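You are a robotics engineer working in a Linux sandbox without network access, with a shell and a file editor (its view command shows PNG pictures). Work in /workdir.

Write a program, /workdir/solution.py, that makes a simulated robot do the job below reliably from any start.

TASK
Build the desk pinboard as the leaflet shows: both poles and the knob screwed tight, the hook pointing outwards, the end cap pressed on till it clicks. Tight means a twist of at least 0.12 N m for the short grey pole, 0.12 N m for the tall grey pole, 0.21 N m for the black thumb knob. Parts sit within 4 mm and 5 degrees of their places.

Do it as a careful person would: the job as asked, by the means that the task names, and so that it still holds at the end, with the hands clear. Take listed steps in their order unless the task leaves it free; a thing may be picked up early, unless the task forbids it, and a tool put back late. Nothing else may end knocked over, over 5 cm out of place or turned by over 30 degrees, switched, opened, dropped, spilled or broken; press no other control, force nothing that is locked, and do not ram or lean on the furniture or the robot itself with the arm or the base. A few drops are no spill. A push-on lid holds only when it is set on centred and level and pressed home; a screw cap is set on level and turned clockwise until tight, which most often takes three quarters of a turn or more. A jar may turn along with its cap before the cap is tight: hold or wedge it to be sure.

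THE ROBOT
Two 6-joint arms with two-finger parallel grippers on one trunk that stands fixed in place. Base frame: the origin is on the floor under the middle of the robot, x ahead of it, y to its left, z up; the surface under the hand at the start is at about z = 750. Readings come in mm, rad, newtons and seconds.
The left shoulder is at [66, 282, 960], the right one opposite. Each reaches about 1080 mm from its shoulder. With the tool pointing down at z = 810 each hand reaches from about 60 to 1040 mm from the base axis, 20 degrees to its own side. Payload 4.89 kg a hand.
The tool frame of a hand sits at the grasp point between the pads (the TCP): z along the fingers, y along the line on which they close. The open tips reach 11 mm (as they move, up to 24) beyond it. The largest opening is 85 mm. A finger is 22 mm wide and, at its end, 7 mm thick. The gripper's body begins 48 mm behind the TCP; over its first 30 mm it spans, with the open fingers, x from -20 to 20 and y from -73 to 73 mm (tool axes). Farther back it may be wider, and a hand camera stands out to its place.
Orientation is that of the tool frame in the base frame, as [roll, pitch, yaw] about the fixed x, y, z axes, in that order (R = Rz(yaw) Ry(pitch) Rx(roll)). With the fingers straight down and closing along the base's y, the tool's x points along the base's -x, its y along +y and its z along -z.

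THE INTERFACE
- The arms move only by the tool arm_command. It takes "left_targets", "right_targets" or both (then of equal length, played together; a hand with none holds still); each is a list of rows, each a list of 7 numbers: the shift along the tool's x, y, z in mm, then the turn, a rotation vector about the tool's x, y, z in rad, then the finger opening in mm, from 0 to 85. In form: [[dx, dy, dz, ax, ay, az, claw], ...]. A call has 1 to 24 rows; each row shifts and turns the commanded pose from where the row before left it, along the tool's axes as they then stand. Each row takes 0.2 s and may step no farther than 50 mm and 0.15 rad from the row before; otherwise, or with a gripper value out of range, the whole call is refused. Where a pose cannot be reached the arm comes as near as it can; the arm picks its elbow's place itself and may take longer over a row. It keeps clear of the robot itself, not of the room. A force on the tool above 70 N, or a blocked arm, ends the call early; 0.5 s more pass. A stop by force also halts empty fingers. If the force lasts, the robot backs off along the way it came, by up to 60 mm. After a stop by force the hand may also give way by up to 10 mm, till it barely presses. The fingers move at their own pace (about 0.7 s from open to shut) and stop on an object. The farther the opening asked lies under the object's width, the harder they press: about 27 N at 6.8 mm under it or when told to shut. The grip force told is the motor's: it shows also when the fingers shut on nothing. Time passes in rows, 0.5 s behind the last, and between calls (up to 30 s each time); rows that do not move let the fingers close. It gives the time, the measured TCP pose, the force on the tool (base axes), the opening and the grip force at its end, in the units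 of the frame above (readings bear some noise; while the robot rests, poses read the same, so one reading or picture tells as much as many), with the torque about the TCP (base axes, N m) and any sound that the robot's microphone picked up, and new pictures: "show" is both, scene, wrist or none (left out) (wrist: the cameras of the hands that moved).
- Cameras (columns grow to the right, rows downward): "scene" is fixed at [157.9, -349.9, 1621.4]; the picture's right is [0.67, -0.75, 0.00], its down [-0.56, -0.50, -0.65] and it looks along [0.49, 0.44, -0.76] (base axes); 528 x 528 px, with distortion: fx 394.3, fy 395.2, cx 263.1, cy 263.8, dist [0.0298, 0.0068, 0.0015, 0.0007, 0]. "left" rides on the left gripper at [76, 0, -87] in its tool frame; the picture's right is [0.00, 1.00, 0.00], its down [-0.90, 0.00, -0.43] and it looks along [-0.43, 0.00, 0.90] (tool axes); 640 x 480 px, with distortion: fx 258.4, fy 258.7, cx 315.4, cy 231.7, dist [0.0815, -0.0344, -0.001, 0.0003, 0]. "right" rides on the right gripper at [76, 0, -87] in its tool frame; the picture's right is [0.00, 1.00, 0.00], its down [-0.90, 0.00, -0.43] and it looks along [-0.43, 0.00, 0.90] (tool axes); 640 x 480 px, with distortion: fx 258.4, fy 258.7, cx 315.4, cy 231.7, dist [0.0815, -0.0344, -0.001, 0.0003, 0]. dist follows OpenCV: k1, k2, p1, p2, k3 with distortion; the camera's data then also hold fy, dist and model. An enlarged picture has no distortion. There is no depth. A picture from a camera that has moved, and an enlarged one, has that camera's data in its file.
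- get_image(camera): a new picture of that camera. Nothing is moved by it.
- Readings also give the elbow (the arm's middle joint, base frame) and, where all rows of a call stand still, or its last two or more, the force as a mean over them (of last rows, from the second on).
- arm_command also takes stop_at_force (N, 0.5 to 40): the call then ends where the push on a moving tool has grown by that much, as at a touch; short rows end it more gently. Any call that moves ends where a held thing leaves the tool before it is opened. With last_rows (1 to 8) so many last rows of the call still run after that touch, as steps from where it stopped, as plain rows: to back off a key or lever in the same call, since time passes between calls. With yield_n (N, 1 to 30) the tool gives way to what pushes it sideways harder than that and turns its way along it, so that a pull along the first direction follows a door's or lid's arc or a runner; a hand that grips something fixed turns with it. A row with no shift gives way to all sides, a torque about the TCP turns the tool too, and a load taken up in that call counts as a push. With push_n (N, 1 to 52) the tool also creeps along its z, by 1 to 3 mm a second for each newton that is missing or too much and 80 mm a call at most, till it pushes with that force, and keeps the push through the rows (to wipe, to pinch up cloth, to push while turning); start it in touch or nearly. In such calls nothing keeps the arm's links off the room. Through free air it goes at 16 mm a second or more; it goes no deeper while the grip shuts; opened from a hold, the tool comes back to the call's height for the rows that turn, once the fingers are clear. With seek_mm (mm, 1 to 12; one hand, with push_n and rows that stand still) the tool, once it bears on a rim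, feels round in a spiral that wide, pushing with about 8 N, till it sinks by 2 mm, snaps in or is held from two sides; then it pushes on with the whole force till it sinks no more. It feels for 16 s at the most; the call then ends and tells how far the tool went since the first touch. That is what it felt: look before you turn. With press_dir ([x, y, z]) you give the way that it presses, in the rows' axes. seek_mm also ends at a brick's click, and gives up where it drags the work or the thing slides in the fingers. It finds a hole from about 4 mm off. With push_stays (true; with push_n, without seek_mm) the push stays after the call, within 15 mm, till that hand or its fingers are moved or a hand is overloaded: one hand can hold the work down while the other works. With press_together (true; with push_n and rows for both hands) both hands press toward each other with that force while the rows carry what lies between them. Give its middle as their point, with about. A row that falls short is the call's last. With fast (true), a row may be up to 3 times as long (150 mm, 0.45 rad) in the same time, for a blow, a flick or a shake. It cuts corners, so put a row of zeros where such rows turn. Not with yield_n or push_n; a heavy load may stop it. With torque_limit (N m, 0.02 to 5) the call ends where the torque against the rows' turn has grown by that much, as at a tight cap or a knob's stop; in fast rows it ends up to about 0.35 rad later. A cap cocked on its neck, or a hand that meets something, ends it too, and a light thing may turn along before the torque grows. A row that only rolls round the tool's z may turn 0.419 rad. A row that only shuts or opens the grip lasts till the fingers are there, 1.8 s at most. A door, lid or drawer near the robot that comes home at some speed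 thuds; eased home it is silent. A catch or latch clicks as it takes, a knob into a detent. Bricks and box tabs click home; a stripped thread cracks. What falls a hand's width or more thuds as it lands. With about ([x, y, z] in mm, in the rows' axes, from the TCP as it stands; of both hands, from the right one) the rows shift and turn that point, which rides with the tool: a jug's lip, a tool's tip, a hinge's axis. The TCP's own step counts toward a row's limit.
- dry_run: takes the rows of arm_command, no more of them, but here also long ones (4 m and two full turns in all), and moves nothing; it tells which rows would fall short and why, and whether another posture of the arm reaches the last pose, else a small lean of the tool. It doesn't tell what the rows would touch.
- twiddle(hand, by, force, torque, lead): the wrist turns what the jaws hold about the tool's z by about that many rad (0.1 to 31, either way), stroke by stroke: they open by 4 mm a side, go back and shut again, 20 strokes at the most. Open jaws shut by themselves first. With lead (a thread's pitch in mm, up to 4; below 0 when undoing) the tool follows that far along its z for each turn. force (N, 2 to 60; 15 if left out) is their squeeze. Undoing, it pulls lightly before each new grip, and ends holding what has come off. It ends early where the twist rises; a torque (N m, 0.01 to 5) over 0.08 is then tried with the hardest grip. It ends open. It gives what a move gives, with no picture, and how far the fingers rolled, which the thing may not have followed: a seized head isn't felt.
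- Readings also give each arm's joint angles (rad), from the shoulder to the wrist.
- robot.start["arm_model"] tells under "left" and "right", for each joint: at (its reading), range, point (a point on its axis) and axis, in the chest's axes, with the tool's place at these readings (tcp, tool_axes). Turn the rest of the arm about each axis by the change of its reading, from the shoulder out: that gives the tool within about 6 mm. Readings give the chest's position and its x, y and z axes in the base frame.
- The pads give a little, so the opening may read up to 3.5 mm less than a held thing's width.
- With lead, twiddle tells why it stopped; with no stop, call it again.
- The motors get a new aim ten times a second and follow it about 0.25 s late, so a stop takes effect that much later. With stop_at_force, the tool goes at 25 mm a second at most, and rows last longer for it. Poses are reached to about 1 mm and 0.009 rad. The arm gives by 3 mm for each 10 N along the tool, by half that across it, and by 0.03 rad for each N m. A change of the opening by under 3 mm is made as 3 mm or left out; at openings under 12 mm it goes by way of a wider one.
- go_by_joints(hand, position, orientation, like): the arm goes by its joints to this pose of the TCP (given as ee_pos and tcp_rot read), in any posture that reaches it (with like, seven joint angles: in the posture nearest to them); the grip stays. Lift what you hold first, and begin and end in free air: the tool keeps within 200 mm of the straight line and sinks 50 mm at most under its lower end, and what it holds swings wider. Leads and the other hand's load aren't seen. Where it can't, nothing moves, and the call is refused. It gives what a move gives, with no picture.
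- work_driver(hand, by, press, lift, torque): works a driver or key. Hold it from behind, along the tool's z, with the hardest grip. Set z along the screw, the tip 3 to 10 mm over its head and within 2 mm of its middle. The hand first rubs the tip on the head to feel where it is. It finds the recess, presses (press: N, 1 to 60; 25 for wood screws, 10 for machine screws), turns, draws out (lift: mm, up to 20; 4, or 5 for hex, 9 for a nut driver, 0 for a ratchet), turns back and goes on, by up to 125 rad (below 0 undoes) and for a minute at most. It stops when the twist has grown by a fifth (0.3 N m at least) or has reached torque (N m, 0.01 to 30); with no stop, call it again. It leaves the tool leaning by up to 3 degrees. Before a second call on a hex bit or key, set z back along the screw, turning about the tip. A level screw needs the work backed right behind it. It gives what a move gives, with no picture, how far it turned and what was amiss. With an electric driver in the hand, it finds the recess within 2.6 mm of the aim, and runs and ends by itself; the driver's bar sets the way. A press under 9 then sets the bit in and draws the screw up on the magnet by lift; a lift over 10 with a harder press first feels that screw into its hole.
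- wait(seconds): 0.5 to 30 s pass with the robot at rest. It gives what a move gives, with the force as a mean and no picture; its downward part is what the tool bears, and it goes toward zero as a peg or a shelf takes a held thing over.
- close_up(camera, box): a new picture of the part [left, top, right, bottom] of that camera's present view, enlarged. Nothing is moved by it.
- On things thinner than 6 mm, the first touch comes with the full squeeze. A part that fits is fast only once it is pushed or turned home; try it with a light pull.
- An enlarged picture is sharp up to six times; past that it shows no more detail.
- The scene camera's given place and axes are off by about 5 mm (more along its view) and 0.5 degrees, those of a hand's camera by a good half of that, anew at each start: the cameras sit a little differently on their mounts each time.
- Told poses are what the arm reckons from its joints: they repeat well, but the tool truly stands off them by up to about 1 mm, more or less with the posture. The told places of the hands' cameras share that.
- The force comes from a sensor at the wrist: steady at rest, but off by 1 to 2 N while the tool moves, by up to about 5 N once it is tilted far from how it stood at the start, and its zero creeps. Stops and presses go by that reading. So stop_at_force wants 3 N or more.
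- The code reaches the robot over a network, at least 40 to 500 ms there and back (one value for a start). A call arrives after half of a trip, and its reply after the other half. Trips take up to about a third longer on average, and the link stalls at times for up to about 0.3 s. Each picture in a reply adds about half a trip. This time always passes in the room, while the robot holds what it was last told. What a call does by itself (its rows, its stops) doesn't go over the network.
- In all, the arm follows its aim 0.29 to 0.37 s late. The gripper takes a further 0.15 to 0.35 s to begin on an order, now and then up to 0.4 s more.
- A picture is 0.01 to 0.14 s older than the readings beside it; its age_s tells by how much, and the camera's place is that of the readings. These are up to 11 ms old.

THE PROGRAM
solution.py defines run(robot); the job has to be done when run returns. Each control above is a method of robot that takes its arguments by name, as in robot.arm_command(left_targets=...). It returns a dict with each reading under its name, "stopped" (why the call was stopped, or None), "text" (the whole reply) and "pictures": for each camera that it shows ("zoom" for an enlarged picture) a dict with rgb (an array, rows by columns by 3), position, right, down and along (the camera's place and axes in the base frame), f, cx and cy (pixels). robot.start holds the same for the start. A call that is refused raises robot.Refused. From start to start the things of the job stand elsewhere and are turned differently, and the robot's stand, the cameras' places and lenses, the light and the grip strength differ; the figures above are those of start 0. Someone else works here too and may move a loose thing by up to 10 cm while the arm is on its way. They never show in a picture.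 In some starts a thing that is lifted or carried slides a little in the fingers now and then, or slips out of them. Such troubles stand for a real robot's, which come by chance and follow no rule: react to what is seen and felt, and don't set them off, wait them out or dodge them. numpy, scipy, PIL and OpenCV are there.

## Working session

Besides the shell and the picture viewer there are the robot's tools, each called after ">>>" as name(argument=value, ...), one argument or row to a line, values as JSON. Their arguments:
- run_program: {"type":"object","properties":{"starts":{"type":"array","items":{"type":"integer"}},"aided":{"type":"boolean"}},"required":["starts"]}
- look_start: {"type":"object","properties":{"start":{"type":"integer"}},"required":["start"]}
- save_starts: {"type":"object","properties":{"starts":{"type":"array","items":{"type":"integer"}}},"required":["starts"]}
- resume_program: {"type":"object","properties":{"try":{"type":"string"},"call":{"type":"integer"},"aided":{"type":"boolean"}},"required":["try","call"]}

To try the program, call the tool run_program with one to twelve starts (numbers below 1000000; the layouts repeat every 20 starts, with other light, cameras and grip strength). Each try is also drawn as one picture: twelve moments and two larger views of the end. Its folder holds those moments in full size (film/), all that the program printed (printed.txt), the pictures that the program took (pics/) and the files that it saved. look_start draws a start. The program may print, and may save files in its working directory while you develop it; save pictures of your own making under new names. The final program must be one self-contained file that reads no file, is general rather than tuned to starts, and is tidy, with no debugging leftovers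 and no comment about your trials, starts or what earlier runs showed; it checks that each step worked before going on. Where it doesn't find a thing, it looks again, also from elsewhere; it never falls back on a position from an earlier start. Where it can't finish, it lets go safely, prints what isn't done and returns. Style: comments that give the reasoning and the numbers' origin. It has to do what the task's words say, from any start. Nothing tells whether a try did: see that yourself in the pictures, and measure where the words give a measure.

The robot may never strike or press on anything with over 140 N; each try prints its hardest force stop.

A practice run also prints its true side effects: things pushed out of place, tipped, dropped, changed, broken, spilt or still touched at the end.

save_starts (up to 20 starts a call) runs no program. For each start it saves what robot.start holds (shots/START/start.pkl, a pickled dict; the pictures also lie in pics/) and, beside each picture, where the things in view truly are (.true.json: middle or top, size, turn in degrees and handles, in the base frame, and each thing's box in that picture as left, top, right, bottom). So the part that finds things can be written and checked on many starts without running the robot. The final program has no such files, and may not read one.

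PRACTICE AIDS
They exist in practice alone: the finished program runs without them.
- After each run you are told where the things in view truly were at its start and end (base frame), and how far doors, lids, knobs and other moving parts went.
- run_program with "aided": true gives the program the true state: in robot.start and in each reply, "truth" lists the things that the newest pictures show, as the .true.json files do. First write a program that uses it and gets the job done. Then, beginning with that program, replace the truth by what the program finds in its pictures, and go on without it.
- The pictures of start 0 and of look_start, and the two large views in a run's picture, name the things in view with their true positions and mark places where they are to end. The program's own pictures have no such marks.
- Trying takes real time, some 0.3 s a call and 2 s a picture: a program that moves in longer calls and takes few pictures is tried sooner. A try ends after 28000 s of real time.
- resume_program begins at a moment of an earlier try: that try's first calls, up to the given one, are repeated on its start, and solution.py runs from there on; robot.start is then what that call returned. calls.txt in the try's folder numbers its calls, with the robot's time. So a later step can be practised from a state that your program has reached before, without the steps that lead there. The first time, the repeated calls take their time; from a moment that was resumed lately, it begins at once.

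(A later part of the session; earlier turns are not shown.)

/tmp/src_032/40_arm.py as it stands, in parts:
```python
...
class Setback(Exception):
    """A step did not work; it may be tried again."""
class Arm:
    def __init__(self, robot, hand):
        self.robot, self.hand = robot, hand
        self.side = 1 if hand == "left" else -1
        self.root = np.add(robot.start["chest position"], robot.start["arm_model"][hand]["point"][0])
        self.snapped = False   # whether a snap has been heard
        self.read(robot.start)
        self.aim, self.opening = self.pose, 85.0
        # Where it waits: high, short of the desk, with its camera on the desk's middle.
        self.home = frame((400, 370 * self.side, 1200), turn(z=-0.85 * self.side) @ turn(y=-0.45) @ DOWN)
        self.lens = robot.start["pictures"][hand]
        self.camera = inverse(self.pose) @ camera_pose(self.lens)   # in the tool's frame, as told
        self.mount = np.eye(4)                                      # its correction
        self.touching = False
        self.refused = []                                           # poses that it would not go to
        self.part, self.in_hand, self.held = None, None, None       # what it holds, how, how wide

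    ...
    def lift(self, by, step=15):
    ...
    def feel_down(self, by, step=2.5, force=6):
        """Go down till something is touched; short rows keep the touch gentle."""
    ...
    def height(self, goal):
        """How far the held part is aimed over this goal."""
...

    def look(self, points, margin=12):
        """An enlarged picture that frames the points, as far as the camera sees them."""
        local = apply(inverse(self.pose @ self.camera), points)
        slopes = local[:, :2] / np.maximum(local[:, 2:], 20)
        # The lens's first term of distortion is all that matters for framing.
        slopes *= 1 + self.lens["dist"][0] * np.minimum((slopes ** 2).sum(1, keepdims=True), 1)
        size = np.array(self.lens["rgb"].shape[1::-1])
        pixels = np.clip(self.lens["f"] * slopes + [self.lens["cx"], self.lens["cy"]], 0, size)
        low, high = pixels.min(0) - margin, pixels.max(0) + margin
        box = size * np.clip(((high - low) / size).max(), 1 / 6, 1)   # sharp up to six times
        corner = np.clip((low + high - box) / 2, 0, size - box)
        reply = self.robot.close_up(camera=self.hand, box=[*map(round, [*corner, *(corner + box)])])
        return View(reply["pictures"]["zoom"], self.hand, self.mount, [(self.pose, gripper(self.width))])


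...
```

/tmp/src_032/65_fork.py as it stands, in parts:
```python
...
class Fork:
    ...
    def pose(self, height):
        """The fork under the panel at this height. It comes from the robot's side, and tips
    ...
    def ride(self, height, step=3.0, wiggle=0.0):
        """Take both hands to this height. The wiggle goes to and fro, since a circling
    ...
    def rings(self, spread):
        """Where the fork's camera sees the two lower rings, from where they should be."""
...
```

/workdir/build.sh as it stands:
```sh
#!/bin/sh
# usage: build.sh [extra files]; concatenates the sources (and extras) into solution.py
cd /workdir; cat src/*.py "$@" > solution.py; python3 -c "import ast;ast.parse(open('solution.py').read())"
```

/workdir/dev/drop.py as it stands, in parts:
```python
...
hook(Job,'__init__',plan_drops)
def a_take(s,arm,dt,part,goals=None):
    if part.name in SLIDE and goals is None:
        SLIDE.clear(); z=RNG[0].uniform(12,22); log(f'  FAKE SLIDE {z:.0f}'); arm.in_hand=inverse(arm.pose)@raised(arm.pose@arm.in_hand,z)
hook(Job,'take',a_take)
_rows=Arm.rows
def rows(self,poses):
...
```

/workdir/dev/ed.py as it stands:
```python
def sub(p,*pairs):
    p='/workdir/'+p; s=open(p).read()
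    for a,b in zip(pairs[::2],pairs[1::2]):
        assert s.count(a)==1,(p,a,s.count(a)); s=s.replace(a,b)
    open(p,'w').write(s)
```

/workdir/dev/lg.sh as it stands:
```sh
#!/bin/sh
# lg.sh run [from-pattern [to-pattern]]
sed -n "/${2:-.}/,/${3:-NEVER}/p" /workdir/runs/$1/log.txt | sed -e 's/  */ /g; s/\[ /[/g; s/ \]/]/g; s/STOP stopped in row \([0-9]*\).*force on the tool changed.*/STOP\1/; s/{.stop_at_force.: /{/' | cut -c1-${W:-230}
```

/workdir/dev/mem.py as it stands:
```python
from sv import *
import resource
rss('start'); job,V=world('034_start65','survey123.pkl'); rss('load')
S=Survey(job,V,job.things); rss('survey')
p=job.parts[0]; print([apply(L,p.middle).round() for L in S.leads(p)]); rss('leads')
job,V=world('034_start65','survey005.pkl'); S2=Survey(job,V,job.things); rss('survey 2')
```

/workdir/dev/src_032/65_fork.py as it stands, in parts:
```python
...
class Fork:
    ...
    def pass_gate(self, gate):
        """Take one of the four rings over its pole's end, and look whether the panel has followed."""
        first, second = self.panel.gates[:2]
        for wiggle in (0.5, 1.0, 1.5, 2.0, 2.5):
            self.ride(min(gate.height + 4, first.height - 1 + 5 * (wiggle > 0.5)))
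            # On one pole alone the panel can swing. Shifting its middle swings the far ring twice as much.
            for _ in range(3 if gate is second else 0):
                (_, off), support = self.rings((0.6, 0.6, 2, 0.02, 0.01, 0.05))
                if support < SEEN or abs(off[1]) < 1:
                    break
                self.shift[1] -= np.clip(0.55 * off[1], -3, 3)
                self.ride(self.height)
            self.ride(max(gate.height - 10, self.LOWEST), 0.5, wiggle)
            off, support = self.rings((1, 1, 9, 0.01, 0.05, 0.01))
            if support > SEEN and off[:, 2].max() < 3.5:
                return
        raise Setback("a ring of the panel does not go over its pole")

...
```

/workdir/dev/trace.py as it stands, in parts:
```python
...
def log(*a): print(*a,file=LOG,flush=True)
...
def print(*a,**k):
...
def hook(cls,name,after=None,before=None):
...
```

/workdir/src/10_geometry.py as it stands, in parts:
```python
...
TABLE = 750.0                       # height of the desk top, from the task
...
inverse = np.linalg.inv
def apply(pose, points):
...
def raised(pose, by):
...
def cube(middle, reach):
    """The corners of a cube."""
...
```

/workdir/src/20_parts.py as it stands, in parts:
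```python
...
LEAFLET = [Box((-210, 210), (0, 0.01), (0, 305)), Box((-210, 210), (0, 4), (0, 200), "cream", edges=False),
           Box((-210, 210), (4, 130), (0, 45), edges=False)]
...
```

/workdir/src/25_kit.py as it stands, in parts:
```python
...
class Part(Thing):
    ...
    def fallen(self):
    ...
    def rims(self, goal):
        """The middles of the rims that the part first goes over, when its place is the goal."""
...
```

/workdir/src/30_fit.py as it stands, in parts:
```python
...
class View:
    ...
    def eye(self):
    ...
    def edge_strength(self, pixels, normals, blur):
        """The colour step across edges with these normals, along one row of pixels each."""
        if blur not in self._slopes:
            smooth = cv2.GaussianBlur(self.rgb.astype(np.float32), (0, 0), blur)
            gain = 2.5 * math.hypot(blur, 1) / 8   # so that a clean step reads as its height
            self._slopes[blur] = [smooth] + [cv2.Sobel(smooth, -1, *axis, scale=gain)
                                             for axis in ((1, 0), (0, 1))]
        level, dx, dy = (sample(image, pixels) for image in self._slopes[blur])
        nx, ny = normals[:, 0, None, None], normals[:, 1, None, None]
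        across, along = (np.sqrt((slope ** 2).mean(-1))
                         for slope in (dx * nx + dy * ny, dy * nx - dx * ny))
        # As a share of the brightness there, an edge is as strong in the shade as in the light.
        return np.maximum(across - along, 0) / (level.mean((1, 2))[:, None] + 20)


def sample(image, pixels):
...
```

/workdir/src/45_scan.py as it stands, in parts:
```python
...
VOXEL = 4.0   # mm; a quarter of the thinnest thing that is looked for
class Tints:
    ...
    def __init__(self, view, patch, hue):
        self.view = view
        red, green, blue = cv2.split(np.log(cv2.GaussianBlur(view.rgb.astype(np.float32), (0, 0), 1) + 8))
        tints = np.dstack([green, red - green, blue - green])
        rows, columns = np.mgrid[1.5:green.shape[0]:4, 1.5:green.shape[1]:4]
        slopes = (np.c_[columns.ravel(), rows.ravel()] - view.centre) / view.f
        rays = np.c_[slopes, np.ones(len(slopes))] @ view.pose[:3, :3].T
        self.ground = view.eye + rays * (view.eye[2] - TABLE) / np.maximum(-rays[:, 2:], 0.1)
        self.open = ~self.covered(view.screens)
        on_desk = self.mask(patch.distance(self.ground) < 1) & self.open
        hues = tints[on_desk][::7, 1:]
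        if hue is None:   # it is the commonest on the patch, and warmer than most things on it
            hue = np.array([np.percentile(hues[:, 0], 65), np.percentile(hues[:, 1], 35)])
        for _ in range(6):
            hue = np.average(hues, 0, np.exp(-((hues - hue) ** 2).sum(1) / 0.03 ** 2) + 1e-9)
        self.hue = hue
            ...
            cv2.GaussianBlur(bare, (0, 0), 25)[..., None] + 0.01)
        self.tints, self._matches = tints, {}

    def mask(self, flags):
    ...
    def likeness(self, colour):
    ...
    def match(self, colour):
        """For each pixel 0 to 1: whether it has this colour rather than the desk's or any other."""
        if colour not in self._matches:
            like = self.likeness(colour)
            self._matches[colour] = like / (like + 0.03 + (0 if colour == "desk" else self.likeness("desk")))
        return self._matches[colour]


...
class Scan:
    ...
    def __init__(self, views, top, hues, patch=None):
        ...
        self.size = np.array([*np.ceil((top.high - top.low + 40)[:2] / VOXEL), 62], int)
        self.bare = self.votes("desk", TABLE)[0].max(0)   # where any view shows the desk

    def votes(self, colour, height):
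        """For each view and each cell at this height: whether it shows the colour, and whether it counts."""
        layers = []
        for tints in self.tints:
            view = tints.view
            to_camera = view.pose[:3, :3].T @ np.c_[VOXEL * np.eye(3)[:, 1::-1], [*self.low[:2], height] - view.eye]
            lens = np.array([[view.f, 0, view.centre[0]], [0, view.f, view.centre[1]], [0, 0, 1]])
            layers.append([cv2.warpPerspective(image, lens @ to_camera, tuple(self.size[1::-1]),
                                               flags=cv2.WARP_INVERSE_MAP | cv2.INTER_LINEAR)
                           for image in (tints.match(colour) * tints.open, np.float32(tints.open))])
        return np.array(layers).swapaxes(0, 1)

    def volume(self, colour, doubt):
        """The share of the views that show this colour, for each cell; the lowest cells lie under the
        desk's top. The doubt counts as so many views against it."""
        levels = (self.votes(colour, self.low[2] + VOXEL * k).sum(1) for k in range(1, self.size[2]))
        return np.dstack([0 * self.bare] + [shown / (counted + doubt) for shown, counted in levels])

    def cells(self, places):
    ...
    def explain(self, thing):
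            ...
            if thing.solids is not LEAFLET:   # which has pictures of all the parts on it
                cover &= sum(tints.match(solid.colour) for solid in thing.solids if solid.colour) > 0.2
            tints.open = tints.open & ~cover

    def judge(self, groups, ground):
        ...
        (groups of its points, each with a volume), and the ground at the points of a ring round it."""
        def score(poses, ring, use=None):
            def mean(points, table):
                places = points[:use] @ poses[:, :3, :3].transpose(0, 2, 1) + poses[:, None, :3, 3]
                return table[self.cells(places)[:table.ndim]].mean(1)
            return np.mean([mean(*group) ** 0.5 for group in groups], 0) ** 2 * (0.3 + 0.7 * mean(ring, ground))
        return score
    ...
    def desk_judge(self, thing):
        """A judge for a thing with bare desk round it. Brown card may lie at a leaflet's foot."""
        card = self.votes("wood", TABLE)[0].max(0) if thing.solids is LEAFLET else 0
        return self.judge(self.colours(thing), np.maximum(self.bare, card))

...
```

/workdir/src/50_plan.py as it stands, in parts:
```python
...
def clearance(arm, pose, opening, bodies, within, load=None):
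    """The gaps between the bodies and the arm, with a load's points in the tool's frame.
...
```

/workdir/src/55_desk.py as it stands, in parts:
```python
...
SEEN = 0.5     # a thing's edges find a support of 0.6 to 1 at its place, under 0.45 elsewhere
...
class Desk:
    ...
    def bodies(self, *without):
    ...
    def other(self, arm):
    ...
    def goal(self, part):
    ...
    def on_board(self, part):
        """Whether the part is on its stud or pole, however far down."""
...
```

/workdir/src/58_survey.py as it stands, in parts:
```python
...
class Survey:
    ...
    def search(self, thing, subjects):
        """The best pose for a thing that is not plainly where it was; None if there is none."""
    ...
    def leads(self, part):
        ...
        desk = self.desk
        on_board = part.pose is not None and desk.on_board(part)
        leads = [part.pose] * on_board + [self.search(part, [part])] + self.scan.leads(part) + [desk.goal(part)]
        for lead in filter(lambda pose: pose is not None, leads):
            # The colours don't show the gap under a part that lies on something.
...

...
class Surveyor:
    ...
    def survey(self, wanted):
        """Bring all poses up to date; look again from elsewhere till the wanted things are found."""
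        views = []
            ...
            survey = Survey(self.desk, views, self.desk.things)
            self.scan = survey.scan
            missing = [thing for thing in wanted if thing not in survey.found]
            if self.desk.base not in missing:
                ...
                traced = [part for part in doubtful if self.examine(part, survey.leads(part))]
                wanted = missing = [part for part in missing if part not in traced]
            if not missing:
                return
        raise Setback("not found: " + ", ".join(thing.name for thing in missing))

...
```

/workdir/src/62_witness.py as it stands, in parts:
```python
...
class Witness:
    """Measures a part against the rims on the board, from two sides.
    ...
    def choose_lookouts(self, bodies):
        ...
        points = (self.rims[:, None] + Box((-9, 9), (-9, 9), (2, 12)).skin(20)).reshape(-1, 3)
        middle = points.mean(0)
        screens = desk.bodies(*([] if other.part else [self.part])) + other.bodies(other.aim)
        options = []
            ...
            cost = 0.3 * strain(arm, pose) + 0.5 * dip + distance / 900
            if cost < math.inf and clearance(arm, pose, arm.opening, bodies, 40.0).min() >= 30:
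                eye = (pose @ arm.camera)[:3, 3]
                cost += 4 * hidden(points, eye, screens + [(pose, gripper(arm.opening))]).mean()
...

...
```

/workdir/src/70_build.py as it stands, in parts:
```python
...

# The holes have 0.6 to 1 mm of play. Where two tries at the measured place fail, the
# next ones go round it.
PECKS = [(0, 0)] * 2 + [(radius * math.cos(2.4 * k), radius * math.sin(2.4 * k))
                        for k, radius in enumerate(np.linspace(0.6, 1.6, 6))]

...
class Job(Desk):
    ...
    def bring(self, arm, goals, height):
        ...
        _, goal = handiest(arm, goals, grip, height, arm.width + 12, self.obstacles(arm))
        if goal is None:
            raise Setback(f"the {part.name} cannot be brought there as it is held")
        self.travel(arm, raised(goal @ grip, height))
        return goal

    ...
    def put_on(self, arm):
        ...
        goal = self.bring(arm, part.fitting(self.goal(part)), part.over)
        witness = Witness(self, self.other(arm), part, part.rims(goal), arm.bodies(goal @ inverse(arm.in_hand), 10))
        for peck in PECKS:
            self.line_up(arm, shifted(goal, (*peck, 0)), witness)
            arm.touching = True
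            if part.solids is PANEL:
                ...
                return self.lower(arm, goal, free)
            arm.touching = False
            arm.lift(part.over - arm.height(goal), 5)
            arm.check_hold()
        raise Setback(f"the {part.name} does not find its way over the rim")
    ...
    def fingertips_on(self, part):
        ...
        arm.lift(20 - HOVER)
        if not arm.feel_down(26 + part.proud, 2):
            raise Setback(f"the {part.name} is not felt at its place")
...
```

```bash
cd /workdir && W=200 sh dev/lg.sh 034_start63 "===== panel" "===== spacer" | grep -v "^ w " | head -90
```

```text
===== panel t689
 choose panel: left w12 grip [-32. 0. 114.] lean 10 roll -1.41 at [748. 345. 756.] (1.8s)
 fit v76 panel_loose_part sup 0.80 n96 shift [-0.6 0.6 0.3] r[-0.1 0. 0.1]
 [shut] t704 p[742.1 313.8 870.9] F[0.9 -0.5 0.5] T[0.04 0.01 -0.04] w9.2 
 lookouts right [-220. 59. 132.] [0. -228. 132.] (0.7s)
 fit v77 panel_rough_board sup 0.71 n490 shift [1. -0.1 -0.8] r[0.1 0.1 0.2]
 fit v77 panel_exact_board sup 0.71 n489 shift [0. -0. -0.] r[0. 0. 0.]
 fit v79 panel_rough_board sup 0.79 n1791 shift [0.3 -0.1 0.3] r[-0. -0. 0.4]
 fit v79 panel_exact_board sup 0.75 n1079 shift [-0. 0.1 -0.1] r[-0. 0. 0.]
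 guesses 0.85/488/z-0 0.85/489/z-0 0.85/488/z-1
 fit v81 panel_sight_part sup 0.85 n1093 shift [-2.6 2.5 -13.3] r[0.4 0.1 1.]
 SIGHT panel [-0.6 2.6 212.] r[0. 0.2 -0.5]
 fit v85 panel_rough_board sup 0.79 n1793 shift [0.3 -0. 0.3] r[-0. -0.1 0.4]
 fit v85 panel_exact_board sup 0.75 n1081 shift [-0. 0.1 -0.1] r[-0. 0. 0.]
 fit v87 panel_rough_board sup 0.71 n496 shift [1. 0. -0.9] r[0.1 0.1 0.3]
 fit v87 panel_exact_board sup 0.70 n495 shift [0. -0. -0.] r[0. 0. 0.]
 guesses 0.85/498/z0 0.85/498/z0 0.47/81/z-11
 fit v89 panel_sight_part sup 0.85 n1098 shift [-0.2 -0.2 -0.1] r[0. 0. -0.]
 SIGHT panel [-0.1 0.6 212.4] r[-0. 0.3 -0.1]
 fit v93 panel_rough_board sup 0.70 n186 shift [-1.2 0.5 0.6] r[0. 0. 0.1]
 fit v93 panel_exact_board sup 0.70 n187 shift [-0. 0. -0.] r[0. 0. -0.]
 fit v94 panel_rings_part sup 0.78 n117 shift [-0.4 0.4 -1.8] r[-0. 0.7 0.1]
 RINGS h177 shift[0. 0.] [-0.35 0.42 -1.77] [-0.33 -0.07 1.41] 0.78 w12.4
 fit v95 panel_rough_board sup 0.76 n214 shift [-1.2 1.8 1.3] r[0.1 0.1 -0.5]
 fit v95 panel_exact_board sup 0.75 n216 shift [-0. 0.1 0.] r[0. 0. -0.]
 fit v96 panel_rings_part sup 0.77 n117 shift [-0. 0.4 -2.5] r[0.1 0.6 0.2]
 RINGS h149 shift[0. 0.] [-0.03 0.43 -2.53] [-0.01 -0.71 0.48] 0.77 w12.4
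 fit v97 panel_rough_board sup 0.64 n869 shift [-0.9 2.1 -1.] r[0.1 0.2 -0.7]
 fit v97 panel_exact_board sup 0.92 n496 shift [0.2 -1.8 -1.] r[-0.1 0. 0.7]
 fit v98 panel_rings_part sup 0.80 n93 shift [-0. 0.1 1.5] r[0.1 0.6 0.]
 RINGS h135 shift[0. 0.] [-0.03 0.08 1.5] [-0.02 0.01 4.52] 0.80 w12.4
 fit v99 panel_rough_board sup 0.76 n215 shift [-1. 1.5 0.7] r[0.1 0.1 -0.4]
 fit v99 panel_exact_board sup 0.76 n216 shift [-0. 0.1 0.] r[0. 0. -0.]
 fit v100 panel_rings_part sup 0.76 n121 shift [0.2 0.2 -1.9] r[-0.1 0.9 0.3]
 RINGS h149 shift[0. 0.] [0.16 0.2 -1.88] [0.2 -1.22 2.4] 0.76 w12.4
 fit v101 panel_rough_board sup 0.75 n204 shift [-0.8 0.4 0.4] r[0.1 0.1 0.1]
 fit v101 panel_exact_board sup 0.75 n205 shift [0. -0. 0.] r[0. 0. -0.]
 fit v102 panel_rings_part sup 0.78 n116 shift [-0.1 0.4 -1.4] r[0.2 0.8 -0.2]
 RINGS h149 shift[0. 0.67] [-0.08 0.43 -1.4] [-0.06 1.16 2.18] 0.78 w12.4
 fit v103 panel_rough_board sup 0.76 n214 shift [-1. 1.9 0.7] r[0.1 0.1 -0.5]
 fit v103 panel_exact_board sup 0.76 n215 shift [-0. 0.1 0.] r[0. 0. -0.]
 fit v104 panel_rings_part sup 0.76 n120 shift [0.1 0.3 -2.1] r[-0. 1. 0.2]
 RINGS h149 shift[0. 0.03] [0.14 0.27 -2.11] [0.18 -0.75 2.38] 0.76 w12.4
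 fit v105 panel_rough_board sup 0.66 n867 shift [-1.2 2.4 -1.2] r[0.1 0.2 -0.7]
 fit v105 panel_exact_board sup 0.92 n506 shift [0.2 -1.9 -0.9] r[-0.1 0. 0.7]
 fit v106 panel_rings_part sup 0.77 n96 shift [0.1 0.1 1.3] r[0.1 0.7 -0.1]
 RINGS h135 shift[0. 0.03] [0.11 0.06 1.32] [0.12 0.41 4.47] 0.77 w12.4
 fit v107 panel_rough_board sup 0.76 n212 shift [-1.3 2.1 0.7] r[0.1 0.1 -0.6]
 fit v107 panel_exact_board sup 0.76 n213 shift [-0. 0.1 0.] r[0. 0. -0.]
 fit v108 panel_rings_part sup 0.78 n120 shift [0. 0.4 -1.8] r[0.1 0.9 0.2]
 RINGS h149 shift[0. 0.03] [0.02 0.4 -1.84] [0.05 -0.38 2.23] 0.78 w12.4
 fit v109 panel_rough_board sup 0.68 n867 shift [-0.8 2. -1.2] r[0.1 0.2 -0.6]
 fit v109 panel_exact_board sup 0.92 n517 shift [0.2 -1.9 -0.9] r[-0.1 0. 0.8]
 fit v110 panel_rings_part sup 0.75 n95 shift [0.1 0.1 1.2] r[0.1 0.7 -0.1]
 RINGS h135 shift[0. 0.03] [0.12 0.1 1.23] [0.14 0.73 4.57] 0.75 w12.4
 fit v111 panel_rough_board sup 0.76 n214 shift [-1.2 2. 0.6] r[0.1 0.2 -0.6]
 fit v111 panel_exact_board sup 0.76 n215 shift [-0. 0.1 0.] r[0. 0. -0.]
 fit v112 panel_rings_part sup 0.77 n118 shift [0.2 0.2 -1.9] r[0.1 0.9 0.1]
 RINGS h149 shift[0. 0.03] [0.15 0.25 -1.93] [0.18 -0.25 2.1] 0.77 w12.4
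 fit v113 panel_rough_board sup 0.66 n863 shift [-0.9 2.1 -1.] r[0.1 0.1 -0.6]
 fit v113 panel_exact_board sup 0.92 n515 shift [0.2 -1.8 -0.9] r[-0.1 0. 0.7]
 fit v114 panel_rings_part sup 0.81 n94 shift [-0. 0.2 0.5] r[0.1 0.8 -0.1]
 RINGS h135 shift[0. 0.03] [-0. 0.18 0.52] [0.02 0.62 4.08] 0.81 w12.4
 fit v115 panel_rough_board sup 0.76 n216 shift [-1.2 2. 0.5] r[0.1 0.1 -0.5]
 fit v115 panel_exact_board sup 0.75 n217 shift [-0. 0.1 0.] r[0. 0. -0.]
 fit v116 panel_rings_part sup 0.78 n119 shift [0.2 0.2 -2.1] r[-0. 0.9 0.]
 RINGS h149 shift[0. 0.03] [0.21 0.2 -2.1] [0.25 0.01 2.18] 0.78 w12.4
 fit v117 panel_rough_board sup 0.70 n872 shift [-1.1 2.1 -1.] r[0.1 0.2 -0.6]
 fit v117 panel_exact_board sup 0.93 n528 shift [0.2 -1.8 -0.8] r[-0.1 0. 0.7]
 fit v118 panel_rings_part sup 0.75 n95 shift [0.1 -0.1 1.2] r[0.1 0.5 0.]
 RINGS h135 shift[0. 0.03] [0.08 -0.08 1.22] [0.09 -0.21 3.77] 0.75 w12.4
 [shut] t828 p[705.7 10. 1074.8] F[0.8 0. -0.2] T[-0.02 0.07 -0.04] w9.2 
PRINT Setback: a ring of the panel does not go over its pole
SURVEY v119 7s missing: ['panel', 'hook', 'shelf'] 
===== panel t872
 lookouts right [-220. 59. 132.] [0. -228. 132.] (0.7s)
 fit v124 panel_rough_board sup 0.71 n483 shift [0.1 0.1 -1.] r[0.1 0.1 0.2]
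 fit v124 panel_exact_board sup 0.71 n485 shift [0. -0. -0.] r[0. 0. 0.]
 fit v126 panel_rough_board sup 0.79 n1753 shift [-1.1 0.1 0.5] r[-0. -0. -0.1]
 fit v126 panel_exact_board sup 0.74 n1055 shift [-0. 0.1 -0.1] r[-0. 0. 0.]
 guesses 0.85/495/z-2 0.85/497/z-2 0.56/187/z-8
 fit v128 panel_sight_part sup 0.85 n1104 shift [-3.4 0.2 -11.9] r[-0.2 -0. -0.5]
 SIGHT panel [2.4 -0.2 212.8] r[0.1 -0.1 0.4]
 fit v132 panel_rough_board sup 0.79 n1756 shift [-1.1 0.1 0.5] r[-0. -0. -0.1]
 fit v132 panel_exact_board sup 0.74 n1059 shift [-0. 0.1 -0.1] r[-0. 0. 0.]
 fit v134 panel_rough_board sup 0.69 n488 shift [-0. -0. -0.8] r[0.1 0.1 0.2]
 fit v134 panel_exact_board sup 0.69 n484 shift [0. -0. -0.] r[0. 0. 0.]
 guesses 0.85/497/z0 0.85/497/z0 0.54/163/z-7
 fit v136 panel_sight_part sup 0.85 n1098 shift [-0.2 -0.4 -0.2] r[-0.1 -0. 0.]
 SIGHT panel [0.1 0.5 212.2] r[0.2 -0. -0.1]
```

```bash
cd /workdir && grep -h RINGS runs/0{28,29,30,31,32,33,34}*/log.txt runs/0{28,29,30,31,32,33,34}*/printed.txt 2>/dev/null | python -c "
import sys,re,collections
D=collections.defaultdict(list)
for l in sys.stdin:
    h=int(re.search(r'h(\d+)',l).group(1)); v=[[float(x) for x in m.split()] for m in re.findall(r'\[([^\]]*)\]',l)]
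    D[h].append((round(max(v[1][2],v[2][2]),1),round(min(v[1][2],v[2][2]),1),float(l.split()[-2])))
for h in sorted(D): print(h,sorted(D[h]))
"
```

```text
38 [(-1.4, -2.6, 0.83), (-1.3, -2.6, 0.73), (-0.5, -0.8, 0.83), (-0.1, -1.9, 0.81), (0.3, -1.4, 0.85), (0.3, -0.3, 0.89), (0.4, -0.1, 0.8), (0.5, -1.1, 0.84), (0.5, -0.5, 0.88), (0.5, -0.1, 0.84), (0.8, -0.1, 0.87), (1.1, -0.6, 0.81), (1.1, -0.3, 0.81), (1.9, -0.7, 0.78), (1.9, -0.3, 0.81), (1.9, -0.2, 0.85), (1.9, 0.8, 0.75), (2.1, 1.1, 0.89), (2.6, -1.5, 0.82), (2.6, 1.5, 0.8)]
75 [(-0.8, -3.7, 0.89), (-0.6, -2.2, 0.76), (0.2, -1.6, 0.87), (0.2, 0.0, 0.82), (0.4, -1.3, 0.88), (0.7, -2.1, 0.88), (0.8, 0.5, 0.78), (1.8, -1.0, 0.86), (2.3, -0.1, 0.91)]
76 [(-2.4, -2.8, 0.84), (-0.8, -1.1, 0.86), (-0.5, -1.0, 0.84), (-0.4, -0.7, 0.8), (0.1, -1.1, 0.87), (0.3, 0.0, 0.83), (1.0, -0.1, 0.84), (1.0, 0.7, 0.84), (1.5, 0.9, 0.74), (2.0, -0.9, 0.9), (2.5, -0.2, 0.71)]
135 [(-0.6, -1.1, 0.85), (-0.5, -1.7, 0.84), (0.2, -2.6, 0.89), (0.6, -1.9, 0.85), (0.7, -0.8, 0.9), (0.7, 0.1, 0.81), (1.2, -0.4, 0.87), (1.2, 0.6, 0.79), (1.4, 0.1, 0.86), (1.6, -0.2, 0.84), (1.6, 1.5, 0.89), (2.0, 1.3, 0.85), (2.2, 0.9, 0.8), (2.2, 1.4, 0.73), (2.6, -0.8, 0.77), (2.8, 1.2, 0.85), (2.9, 0.4, 0.84), (3.0, 2.2, 0.82), (3.0, 2.9, 0.78), (3.4, 3.1, 0.83), (3.8, 1.2, 0.75), (4.1, 0.5, 0.81), (4.5, 1.3, 0.77), (4.5, 1.5, 0.8), (4.6, 1.2, 0.75)]
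149 [(-0.5, -2.8, 0.91), (-0.5, -2.1, 0.87), (-0.5, -1.5, 0.89), (-0.4, -2.9, 0.83), (-0.2, -2.4, 0.9), (-0.1, -1.5, 0.73), (-0.1, -0.5, 0.88), (0.1, -1.1, 0.72), (0.2, -1.1, 0.74), (0.2, -0.7, 0.73), (0.2, -0.3, 0.86), (0.4, -2.3, 0.81), (0.4, -1.1, 0.87), (0.5, -2.5, 0.77), (0.5, -1.0, 0.83), (0.5, -0.7, 0.86), (0.5, 0.0, 0.79), (0.6, 0.0, 0.89), (0.6, 0.1, 0.85), (0.7, -3.0, 0.82), (0.8, -0.7, 0.86), (0.8, -0.5, 0.86), (0.8, 0.2, 0.8), (0.9, 0.0, 0.77), (1.0, -0.2, 0.81), (1.2, -0.6, 0.79), (1.4, 0.4, 0.79), (1.5, 0.5, 0.88), (1.9, 0.8, 0.83), (2.1, -1.9, 0.77), (2.2, -2.1, 0.78), (2.2, -1.8, 0.78), (2.2, -1.6, 0.81), (2.2, -1.4, 0.78), (2.4, -2.1, 0.76), (2.4, -1.9, 0.76)]
177 [(-1.0, -1.3, 0.88), (-0.9, -1.4, 0.86), (-0.7, -2.2, 0.89), (-0.3, -2.5, 0.89), (-0.1, -0.7, 0.85), (-0.1, -0.1, 0.91), (0.2, -0.6, 0.86), (0.3, -1.1, 0.8), (0.3, -0.7, 0.87), (0.3, -0.2, 0.81), (0.7, -3.7, 0.9), (0.7, -0.6, 0.8), (0.8, -0.8, 0.8), (0.8, 0.4, 0.84), (1.4, -1.8, 0.78), (1.4, -1.3, 0.86), (2.0, 0.1, 0.84)]
178 [(-0.3, -1.1, 0.93), (0.2, -1.5, 0.93), (0.4, -1.3, 0.9), (1.1, -1.0, 0.84), (6.4, -1.8, 0.85)]
```

```bash
cd /workdir && PYTHONPATH=dev python - <<'E'
from ed import sub
sub('src/58_survey.py',
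'''        on_board = part.pose is not None and desk.on_board(part)
        leads = [part.pose] * on_board + [self.search(part, [part])] + self.scan.leads(part) + [desk.goal(part)]
''','''        leads = [part.pose] if part.pose is not None and desk.on_board(part) else []
        leads += [self.search(part, [part]), *self.scan.leads(part), desk.goal(part)]
''',
'''            self.scan = survey.scan
            missing''','''            missing''',
'''                wanted = missing = [part for part in missing if part not in traced]
''','''                wanted = missing = [part for part in missing if part not in traced]
            self.scan = survey.scan
            self.scan.tints.clear()   # they are large, and only the map of the bare desk is needed again
''')
sub('src/70_build.py','feel_down(26 + part.proud, 2)','feel_down(32 + part.proud, 2)',
'''        if goal is None:
            raise Setback(f"the {part.name} cannot be brought there as it is held")
''','''        if goal is None:
            self.for_board = False   # it has to be put back, and gripped anew
            raise Setback(f"the {part.name} cannot be brought there as it is held")
''',
'''PECKS = [(0, 0)] * 2 + [(radius * math.cos(2.4 * k), radius * math.sin(2.4 * k))
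                        for k, radius in enumerate(np.linspace(0.6, 1.6, 6))]''',
'''PECKS = [(0, 0)] * 3 + [(radius * math.cos(2.4 * k), radius * math.sin(2.4 * k))
                        for k, radius in enumerate(np.linspace(0.6, 1.6, 5))]''',
'Where two tries at the measured place fail','Where three tries at the measured place fail',
'''        witness = Witness(self, self.other(arm), part, part.rims(goal), arm.bodies(goal @ inverse(arm.in_hand), 10))
        for peck in PECKS:
''','''        for peck in PECKS:
            witness = Witness(self, self.other(arm), part, part.rims(goal), arm.bodies(goal @ inverse(arm.in_hand), 10))
''',
'''            arm.touching = False
            arm.lift(part.over - arm.height(goal), 5)
''','''            witness.arm.refused += witness.lookouts   # the next try is watched from elsewhere
            arm.touching = False
            arm.lift(part.over - arm.height(goal), 5)
''')
sub('src/65_fork.py','''            self.ride(max(gate.height - 10, self.LOWEST), 0.5, wiggle)
            off, support = self.rings((1, 1, 9, 0.01, 0.05, 0.01))
            if support > SEEN and off[:, 2].max() < 3.5:
''','''            depth = min(13, gate.height - self.LOWEST)
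            self.ride(gate.height - depth, 0.5, wiggle)
            off, support = self.rings((1, 1, 12, 0.01, 0.06, 0.01))
            if support > SEEN and off[:, 2].max() < max(depth / 2, 3.5):
''')
sub('src/45_scan.py','''        def score(poses, ring, use=None):
            def mean''','''        def score(poses, ring, use=None):
            if len(poses) > 2000:   # by halves, to spare memory
                return np.concatenate([score(half, ring, use) for half in np.array_split(poses, 2)])

            def mean''')
sub('src/30_fit.py','''            smooth = cv2.GaussianBlur(self.rgb.astype(np.float32), (0, 0), blur)
            gain = 2.5 * math.hypot(blur, 1) / 8   # so that a clean step reads as its height
            self._slopes[blur] = [smooth] + [cv2.Sobel(smooth, -1, *axis, scale=gain)
                                             for axis in ((1, 0), (0, 1))]
        level, dx, dy = (sample(image, pixels) for image in self._slopes[blur])
''','''            smooth = cv2.GaussianBlur(self.rgb.astype(np.float32), (0, 0), blur)
            gain = 2.5 * math.hypot(blur, 1) / 8   # so that a clean step reads as its height
            images = [smooth] + [cv2.Sobel(smooth, -1, *axis, scale=gain) for axis in ((1, 0), (0, 1))]
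            self._slopes[blur] = [np.int16(np.rint(100 * image)) for image in images]   # half the memory
        level, dx, dy = (sample(image, pixels) / np.float32(100) for image in self._slopes[blur])
''')
E
sed -n 1,14p dev/lib.py; cat dev/ld.py | head -20; W=220 sh dev/lg.sh 034_start65 "===== ledge" | grep -v "^ w " | head -30
```

```text
import glob,pickle,sys
for f in sorted(glob.glob('/workdir/src/*.py')): exec(compile(open(f).read(),f,'exec'))
from show import mont
np.set_printoptions(precision=2,suppress=True,linewidth=170)
def draw(view,solids,pose,im=None,col=(255,0,0),up=1):
    im=cv2.resize(view.rgb,None,fx=up,fy=up,interpolation=cv2.INTER_CUBIC) if im is None else im
    e=Edges(view,solids,pose)
    for u,v in (e.pixels+.5)*up-.5: cv2.circle(im,(int(round(u*16)),int(round(v*16))),12,col,-1,cv2.LINE_AA,4)
    return im
def tpose(t,off=(0,0),z=750):
    R=turn(z=math.radians(t['yaw'])); return frame(np.array([*t['centre'][:2],z])+R@[*off,0],R)
from lib import *
def unser(L):
    out=[]
    for n,d in L:
        o=object.__new__(globals()[n]); o.__dict__.update(d); out.append(o)
    return out
def load(run,n):
    f=glob.glob(f'/workdir/runs/{run}/f{n:03d}_*.pkl')[0]; d=pickle.load(open(f,'rb'))
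    vs=[]
    for v in d['views']:
        o=object.__new__(View); o.rgb=cv2.imdecode(v['png'],-1); o.f=v['f']; o.centre=v['centre']; o.told=v['told']; o.pose=v['pose']; o.screens=[(p,unser(s)) for p,s in v['screens']]; o._slopes={}
        vs.append(o)
    d['views']=vs; d['solids']=unser(d['solids']); d['fit']=Fit(*d['fit']); return d
def ps(P): return f"{P[:3,3]} r{np.degrees(rotvec(P[:3,:3]))}"
===== ledge t145
 choose ledge: left w48 grip [0. -39. 27.] lean 0 roll 1.09 at [555. 61. 750.] (1.0s)
 fit v14 ledge_loose_part sup 0.88 n506 shift [0.1 -0.8 -0.] r[-0. -0. -0.2]
 [shut] t159 p[516.7 58.7 777.6] F[1. 0. -1.1] T[0.03 0.14 -0.01] w48.1 
 lookouts right [-258. -149. 170.] [59. -220. 132.] (0.9s)
 fit v15 ledge_rough_board sup 0.83 n1603 shift [1.2 1.3 -0.2] r[0. -0.1 0.4]
 fit v15 ledge_exact_board sup 0.83 n1603 shift [0. 0. -0.] r[0. -0. 0.]
 fit v18 ledge_rough_board sup 0.76 n968 shift [4.1 -5.6 2.8] r[-0. -0. 0.1]
 fit v18 ledge_exact_board sup 0.75 n940 shift [0. -0.1 0.] r[0. -0. 0.]
 guesses 0.53/412/z1 0.52/387/z1 0.15/-1048/z-24 0.19/-756/z-3 0.39/-18/z-4 0.38/-80/z-8 0.41/31/z-4 0.39/-35/z-4 0.20/-640/z-7
 fit v21 ledge_sight_part sup 0.53 n3266 shift [-0.2 -2.1 -1.2] r[0.4 -0.1 -0.3]
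 SIGHT ledge [-0.9 -3.1 72.8] r[-0.5 -0.3 0.5]
 fit v27 ledge_rough_board sup 0.76 n956 shift [4. -5.8 2.8] r[0. -0. 0.1]
 fit v27 ledge_exact_board sup 0.77 n928 shift [0. -0.2 0.1] r[0. -0. -0.]
 fit v30 ledge_rough_board sup 0.83 n1605 shift [1.1 1.5 0.] r[0. -0.1 0.3]
 fit v30 ledge_exact_board sup 0.82 n1605 shift [0. 0. -0.] r[0. -0. 0.]
 guesses 0.56/512/z0 0.53/439/z0 0.24/-566/z-15 0.25/-431/z15 0.40/10/z-3 0.37/-91/z-7 0.40/4/z-1 0.42/76/z-5 0.38/-71/z-7
 fit v33 ledge_sight_part sup 0.56 n3302 shift [0.4 -0.3 0.] r[-0.1 0.1 0.1]
 SIGHT ledge [0.3 -0.3 72.2] r[0.3 0.1 -0.1]
 fit v39 ledge_rough_board sup 0.83 n1605 shift [1.1 1.5 -0.] r[0. -0.1 0.3]
 fit v39 ledge_exact_board sup 0.83 n1605 shift [0. 0. -0.] r[0. -0. 0.]
 fit v42 ledge_rough_board sup 0.75 n968 shift [4.2 -5.5 2.7] r[-0. -0. 0.1]
 fit v42 ledge_exact_board sup 0.77 n938 shift [0. -0.1 0.] r[0. -0. 0.]
 guesses 0.53/434/z0 0.48/281/z-0 0.38/-85/z-11 0.20/-704/z-4 0.41/19/z-4 0.39/-49/z-5 0.48/272/z-3 0.42/70/z-5 0.34/-186/z-8
 fit v45 ledge_sight_part sup 0.53 n3316 shift [0. -0.2 -0.1] r[-0.2 -0.1 -0.1]
 SIGHT ledge [0.1 -0.1 72.] r[0.5 -0. -0.]
 fit v51 ledge_rough_board sup 0.75 n958 shift [4.2 -6.1 2.8] r[0. -0. 0.1]
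 fit v51 ledge_exact_board sup 0.76 n926 shift [0. -0.1 0.] r[0. -0. -0.]
 fit v54 ledge_rough_board sup 0.83 n1599 shift [1.3 1.3 0.] r[0. -0.1 0.3]
 fit v54 ledge_exact_board sup 0.83 n1599 shift [0. 0. -0.] r[0. -0. 0.]
```

```bash
cd /workdir && PYTHONPATH=dev python - <<'E'
from ed import sub
sub('src/30_fit.py','np.rint(100 * image)','np.rint(64 * image)','np.float32(100)','np.float32(64)')
sub('src/40_arm.py','''    def look(self, points, margin=12):
        """An enlarged picture that frames the points, as far as the camera sees them."""
        local = apply(inverse(self.pose @ self.camera), points)
        slopes = local[:, :2] / np.maximum(local[:, 2:], 20)
        # The lens's first term of distortion is all that matters for framing.
        slopes *= 1 + self.lens["dist"][0] * np.minimum((slopes ** 2).sum(1, keepdims=True), 1)
        size = np.array(self.lens["rgb"].shape[1::-1])
        pixels = np.clip(self.lens["f"] * slopes + [self.lens["cx"], self.lens["cy"]], 0, size)
''','''    def pixels(self, pose, points):
        """Where the camera has the points in its picture, with the tool at this pose."""
        local = apply(inverse(pose @ self.camera), points)
        slopes = local[:, :2] / np.maximum(local[:, 2:], 20)
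        # The lens's first term of distortion is all that matters for framing.
        slopes *= 1 + self.lens["dist"][0] * np.minimum((slopes ** 2).sum(1, keepdims=True), 1)
        return self.lens["f"] * slopes + [self.lens["cx"], self.lens["cy"]]

    def frames(self, pose, points):
        pixels = self.pixels(pose, points)
        return ((pixels > 0) & (pixels < self.picture_size)).all()

    def look(self, points, margin=12):
        """An enlarged picture that frames the points, as far as the camera sees them."""
        size = self.picture_size
        pixels = np.clip(self.pixels(self.pose, points), 0, size)
''','''        self.lens = robot.start["pictures"][hand]
''','''        self.lens = robot.start["pictures"][hand]
        self.picture_size = np.array(self.lens["rgb"].shape[1::-1])
''')
sub('src/62_witness.py','''        middle = points.mean(0)
''','''        middle, surroundings = points.mean(0), np.vstack([cube(rim, 35) for rim in self.rims])
''','''            if cost < math.inf and clearance(arm, pose, arm.opening, bodies, 40.0).min() >= 30:
''','''            if (cost < math.inf and arm.frames(pose, surroundings)
                    and clearance(arm, pose, arm.opening, bodies, 40.0).min() >= 30):
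''')
sub('dev/drop.py','''def a_take(s,arm,dt,part,goals=None):
    if part.name in SLIDE and goals is None:
        SLIDE.clear(); z=RNG[0].uniform(12,22); log(f'  FAKE SLIDE {z:.0f}'); arm.in_hand=inverse(arm.pose)@raised(arm.pose@arm.in_hand,z)
hook(Job,'take',a_take)
''','''_close=Job.close_round; SL=[0]
def close_round(s,arm,pose,width,part):
    if part.name in SLIDE and sys._getframe(1).f_code.co_name=='take' and not part.fallen():
        SLIDE.clear(); SL[0]=RNG[0].uniform(8,17); log(f'  FAKE SLIDE {SL[0]:.0f}'); pose=raised(pose,SL[0])
    return _close(s,arm,pose,width,part)
Job.close_round=close_round
def a_take(s,arm,dt,part,goals=None):
    arm.in_hand=inverse(arm.pose)@raised(arm.pose@arm.in_hand,SL[0]); SL[0]=0
hook(Job,'take',a_take)
''')
E
cd dev && python mem.py; cd ..; sed -i 's/^rss(.start.)/rss("start")/' dev/mem.py; W=220 sh dev/lg.sh 034_start61 "===== end cap" "===== shelf" | grep -v "^ w \|rough_board\|exact_board" | head -70
```

```text
start 81 MB peak 81 now 1s
load 99 MB peak 99 now 1s
survey 335 MB peak 335 now 10s
[array([644.,  80., 772.]), array([649.,  78., 774.]), array([650.,  50., 773.]), array([645., 109., 775.]), array([676.,  24., 794.]), array([649., 136., 772.]), array([644.,  74., 774.])]
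leads 417 MB peak 417 now 19s
survey 2 794 MB peak 794 now 56s
===== end cap t1340
 choose end cap: left w24 grip [0. 0. 27.] lean 0 roll 0.32 at [562. -45. 750.] (6.1s)
 fit v196 endcap_loose_part sup 0.85 n190 shift [1. 0.2 -0.] r[0. 0. -0.]
 [shut] t1363 p[562.9 -44.7 777.] F[-0.6 0.1 0.6] T[0. -0.1 -0.01] w23.6 
 DROP end cap at row 11
 DROPPED at [550. -23. 1005.]
 [left n8 {} miss0.9] t1369 p[551.2 -23.3 1004.9] F[-0.4 -0.3 0.5] T[0.04 -0.06 0.] w28.5 rel [321.2 -18.2 73.9] r[0.1 -0. 44.6] ['heard: thud']
PRINT Setback: the end cap has slipped out of its grip
SURVEY v197 9s missing: ['end cap'] tall pole [569.2 27.6 768.8] r[-0.2 0.1 -91.8]; pole block [526.5 -231.1 750.] r[0. 0. -70.5]
 lookouts right [-0. -228. 132.] [-135. 135. 184.] (0.7s)
 fit v206 endcap_make_out_part sup 0.74 n318 shift [0. 0. 0.] r[-0. 0. 0.]
 MADE end cap lead [457. -155. 760.] t0 -> [458. -153. 762.] t97 sup 0.74 ev 108 rival 62 mouth [0.15, 0.0] sunk False (2s)
EXAMINED end cap True [451.5 -160.7 762.9] r[-40.5 90.9 37.5] astray True
===== end cap t1446
STAND UP end cap stand207
relocate end cap 18 False 7s
 choose end cap: right w19.5 grip [-20. -5. 7.] lean 96 roll 0.97 at [451. -161. 763.] (5.3s)
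 fit v208 endcap_loose_part sup 0.90 n266 shift [0.6 0. 1.6] r[-0. -0. -1.4]
 [shut] t1481 p[455. -149.7 783.4] F[0.9 -0.9 -0.2] T[0.08 0.12 -0.02] w20.1 
 [right n29 {6} miss4.6] t1495 p[429.6 -84.6 782.7] F[0.8 -0.5 -0.6] T[0.05 0.1 -0.01] w20.1 rel [385.3 -125.3 -140.5] r[86.8 82.3 -118.7] STOP5
put down [439.5 -84.3 771.9] r[-103.1 18.3 90.7]
 lookouts right [0. -228. 132.] [-135. 135. 184.] (0.6s)
 fit v209 endcap_make_out_part sup 0.75 n268 shift [-0. -0. -0.] r[0. 0. -0.]
 MADE end cap lead [432. -78. 762.] t90 -> [434. -73. 762.] t97 sup 0.75 ev 93 rival 75 mouth [0.19, -0.19] sunk False (2s)
EXAMINED end cap True [441.4 -79.3 763.5] r[-111.7 38.8 98.9] astray True
relocate end cap 54 True 19s
 choose end cap: right w24 grip [-20. -0. 16.] lean 57 roll 1.46 at [441. -79. 763.] (1.7s)
 fit v211 endcap_loose_part sup 0.68 n186 shift [0.5 -0. -0.] r[0. 0. 0.2]
 [shut] t1543 p[428.1 -67.8 782.2] F[0.1 -0.7 -1.4] T[-0.11 -0.08 0.03] w23.6 
 [right n29 {6} miss21.0] t1555 p[460.7 -69.5 783.6] F[1. -0.6 0.5] T[0.07 0.01 -0.09] w0.0 rel [374.6 -125. -136.1] r[-0.2 0.5 -78.1] STOP stopped in row 20 (right hand): the held thing left the tool; the commanded pose
PRINT Setback: the end cap has slipped out of its grip
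SURVEY v212 7s missing: ['end cap'] tall pole [569.1 27.6 768.8] r[-0.2 0.1 -91.8]
 lookouts right [-184. -49. 184.] [161. -161. 132.] (0.7s)
 fit v221 endcap_make_out_part sup 0.68 n208 shift [-0. -0. 0.] r[0. 0. -0.]
 MADE end cap lead [489. -66. 760.] t0 -> [489. -66. 760.] t1 sup 0.68 ev 59 rival 38 mouth [0.0, -0.4] sunk False (3s)
EXAMINED end cap True [489.1 -65.7 750.] r[0. 0. 0.] astray False
===== end cap t1635
 choose end cap: left w24 grip [0. 0. 27.] lean 0 roll -0.12 at [489. -66. 750.] (5.7s)
 fit v223 endcap_loose_part sup 0.88 n190 shift [2.3 -0.9 -0.1] r[0. 0. 0.]
 [shut] t1660 p[491.6 -66.4 776.7] F[-0.4 0.1 0.1] T[-0.02 -0.06 0.02] w23.6 
 lookouts right [-258. -149. 170.] [59. -220. 132.] (0.6s)
 guesses 0.74/65/z0 0.53/26/z-1 0.29/-41/z-28
 fit v228 endcap_sight_part sup 0.74 n190 shift [1.5 -0.4 -0.1] r[0. -0.3 0.]
 SIGHT end cap [0.1 -1.9 33.4] r[0.1 -0.2 90.]
 [left n4 {6} miss3.1] t1701 p[578.1 297.5 931.8] F[0.3 0.3 0.9] T[-0.02 0.03 0.02] w23.6 rel [0.3 -0.3 1.1] r[0.1 -0.2 90.] STOP4
 [shut] t1721 p[400. 370.2 1199.8] F[-0.7 0.4 0.1] T[-0.07 -0.1 -0.02] w0.0 
 [left n17 {6} miss9.3] t1731 p[576.2 297.3 949.] F[0.5 0.7 1.5] T[-0.09 0.06 0.] w0.0 STOP13
 [left n10 {'push_n': 20, 'press_dir': [4.584333682197039e-05, 1.7071930913324924e-05, 0.9999999988034695]} miss1.7] t1734 p[576.9 297.4 947.6] F[-3.6 0.8 21.2] T[-0.05 0.13 0.02] w0.0 ['heard: snap']
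 [left n3 {} miss8.8] t1736 p[576.1 298.1 948.9] F[0.3 0.1 0.1] T[-0.03 0.05 -0.01] w0.0 
 lookouts left [-161. 161. 132.] [-114. -198. 132.] (0.8s)
 fit v236 endcap_sight_part sup 0.66 n402 shift [0.2 0. 1.] r[0.1 -0. -0.]
 INSPECT end cap [-0.1 0.2 1.] r[0. 0.1 -0.]
===== shelf t1766
```

```bash
cd /workdir && grep -n "votes(\|\.match(" src/*.py dev/trace.py && PYTHONPATH=dev python - <<'E'
from ed import sub
sub('src/45_scan.py','''        self.tints, self._matches = tints, {}
''','''        self.tints = tints
        self.like_desk = self.likeness("desk")
''','''        """For each pixel 0 to 1: whether it has this colour rather than the desk's or any other."""
        if colour not in self._matches:
            like = self.likeness(colour)
            self._matches[colour] = like / (like + 0.03 + (0 if colour == "desk" else self.likeness("desk")))
        return self._matches[colour]
''','''        """For each pixel 0 to 1: whether it has this colour rather than the desk's or any other."""
        like = self.likeness(colour)
        return like / (like + 0.03 + (colour != "desk") * self.like_desk)
''','''        self.bare = self.votes("desk", TABLE)[0].max(0)   # where any view shows the desk

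    def votes(self, colour, height):
        """For each view and each cell at this height: whether it shows the colour, and whether it counts."""
        layers = []
        for tints in self.tints:
            view = tints.view
            to_camera = view.pose[:3, :3].T @ np.c_[VOXEL * np.eye(3)[:, 1::-1], [*self.low[:2], height] - view.eye]
            lens = np.array([[view.f, 0, view.centre[0]], [0, view.f, view.centre[1]], [0, 0, 1]])
            layers.append([cv2.warpPerspective(image, lens @ to_camera, tuple(self.size[1::-1]),
                                               flags=cv2.WARP_INVERSE_MAP | cv2.INTER_LINEAR)
                           for image in (tints.match(colour) * tints.open, np.float32(tints.open))])
        return np.array(layers).swapaxes(0, 1)

    def volume(self, colour, doubt):
        """The share of the views that show this colour, for each cell; the lowest cells lie under the
        desk's top. The doubt counts as so many views against it."""
        levels = (self.votes(colour, self.low[2] + VOXEL * k).sum(1) for k in range(1, self.size[2]))
        return np.dstack([0 * self.bare] + [shown / (counted + doubt) for shown, counted in levels])
''','''        self.bare = self.on_desk("desk")

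    def votes(self, tints, colour, heights):
        """For the cells at these heights: whether one view shows the colour there, and whether it counts."""
        view = tints.view
        image = np.dstack([tints.match(colour) * tints.open, tints.open])
        lens = np.array([[view.f, 0, view.centre[0]], [0, view.f, view.centre[1]], [0, 0, 1]])
        planes = (np.c_[VOXEL * np.eye(3)[:, 1::-1], [*self.low[:2], z] - view.eye] for z in heights)
        layers = [cv2.warpPerspective(image, lens @ view.pose[:3, :3].T @ plane, tuple(self.size[1::-1]),
                                      flags=cv2.WARP_INVERSE_MAP | cv2.INTER_LINEAR) for plane in planes]
        return np.transpose(layers, (3, 1, 2, 0))

    def on_desk(self, colour):
        """Where any view shows this colour on the desk's top."""
        return np.max([self.votes(tints, colour, [TABLE])[0, ..., 0] for tints in self.tints], 0)

    def volume(self, colour, doubt):
        """The share of the views that show this colour, for each cell; the lowest cells lie under the
        desk's top. The doubt counts as so many views against it."""
        heights = self.low[2] + VOXEL * np.arange(self.size[2])
        shown, counted = sum(self.votes(tints, colour, heights) for tints in self.tints)
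        return shown / (counted + doubt) * (heights > TABLE)
''','''        card = self.votes("wood", TABLE)[0].max(0) if thing.solids is LEAFLET else 0
''','''        card = self.on_desk("wood") if thing.solids is LEAFLET else 0
''','''                cover &= sum(tints.match(solid.colour) for solid in thing.solids if solid.colour) > 0.2
''','''                cover &= sum(map(tints.match, {solid.colour for solid in thing.solids} - {None})) > 0.2
''')
E
cd dev && python mem.py
```

```text
src/30_fit.py:155:            offset, weight = edges.match(reach)
src/30_fit.py:165:        offset, weight = edges.match(tolerance)
src/30_fit.py:226:        offset, weight = edges.match(2.5)
src/45_scan.py:110:        self.bare = self.votes("desk", TABLE)[0].max(0)   # where any view shows the desk
src/45_scan.py:112:    def votes(self, colour, height):
src/45_scan.py:121:                           for image in (tints.match(colour) * tints.open, np.float32(tints.open))])
src/45_scan.py:127:        levels = (self.votes(colour, self.low[2] + VOXEL * k).sum(1) for k in range(1, self.size[2]))
src/45_scan.py:149:                cover &= sum(tints.match(solid.colour) for solid in thing.solids if solid.colour) > 0.2
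src/45_scan.py:170:        card = self.votes("wood", TABLE)[0].max(0) if thing.solids is LEAFLET else 0
start 81 MB peak 81 now 1s
load 99 MB peak 99 now 1s
survey 273 MB peak 273 now 10s
[array([644.,  80., 772.]), array([649.,  78., 774.]), array([650.,  50., 773.]), array([645., 109., 775.]), array([676.,  24., 794.]), array([649., 136., 772.]), array([644.,  74., 774.])]
leads 315 MB peak 315 now 20s
survey 2 629 MB peak 629 now 58s
```

```bash
cd /workdir && ./build.sh dev/trace.py dev/drop.py && python dev/undef.py solution.py
```

```text
unused {'run', 'traceback', 'wrap', 'DUMP'}
unused methods []
long lines [1434, 1464, 1662, 2354, 2359, 2362, 2364, 2366, 2380, 2393, 2397, 2404, 2411, 2412, 2418, 2419, 2421, 2424, 2432, 2436]
```

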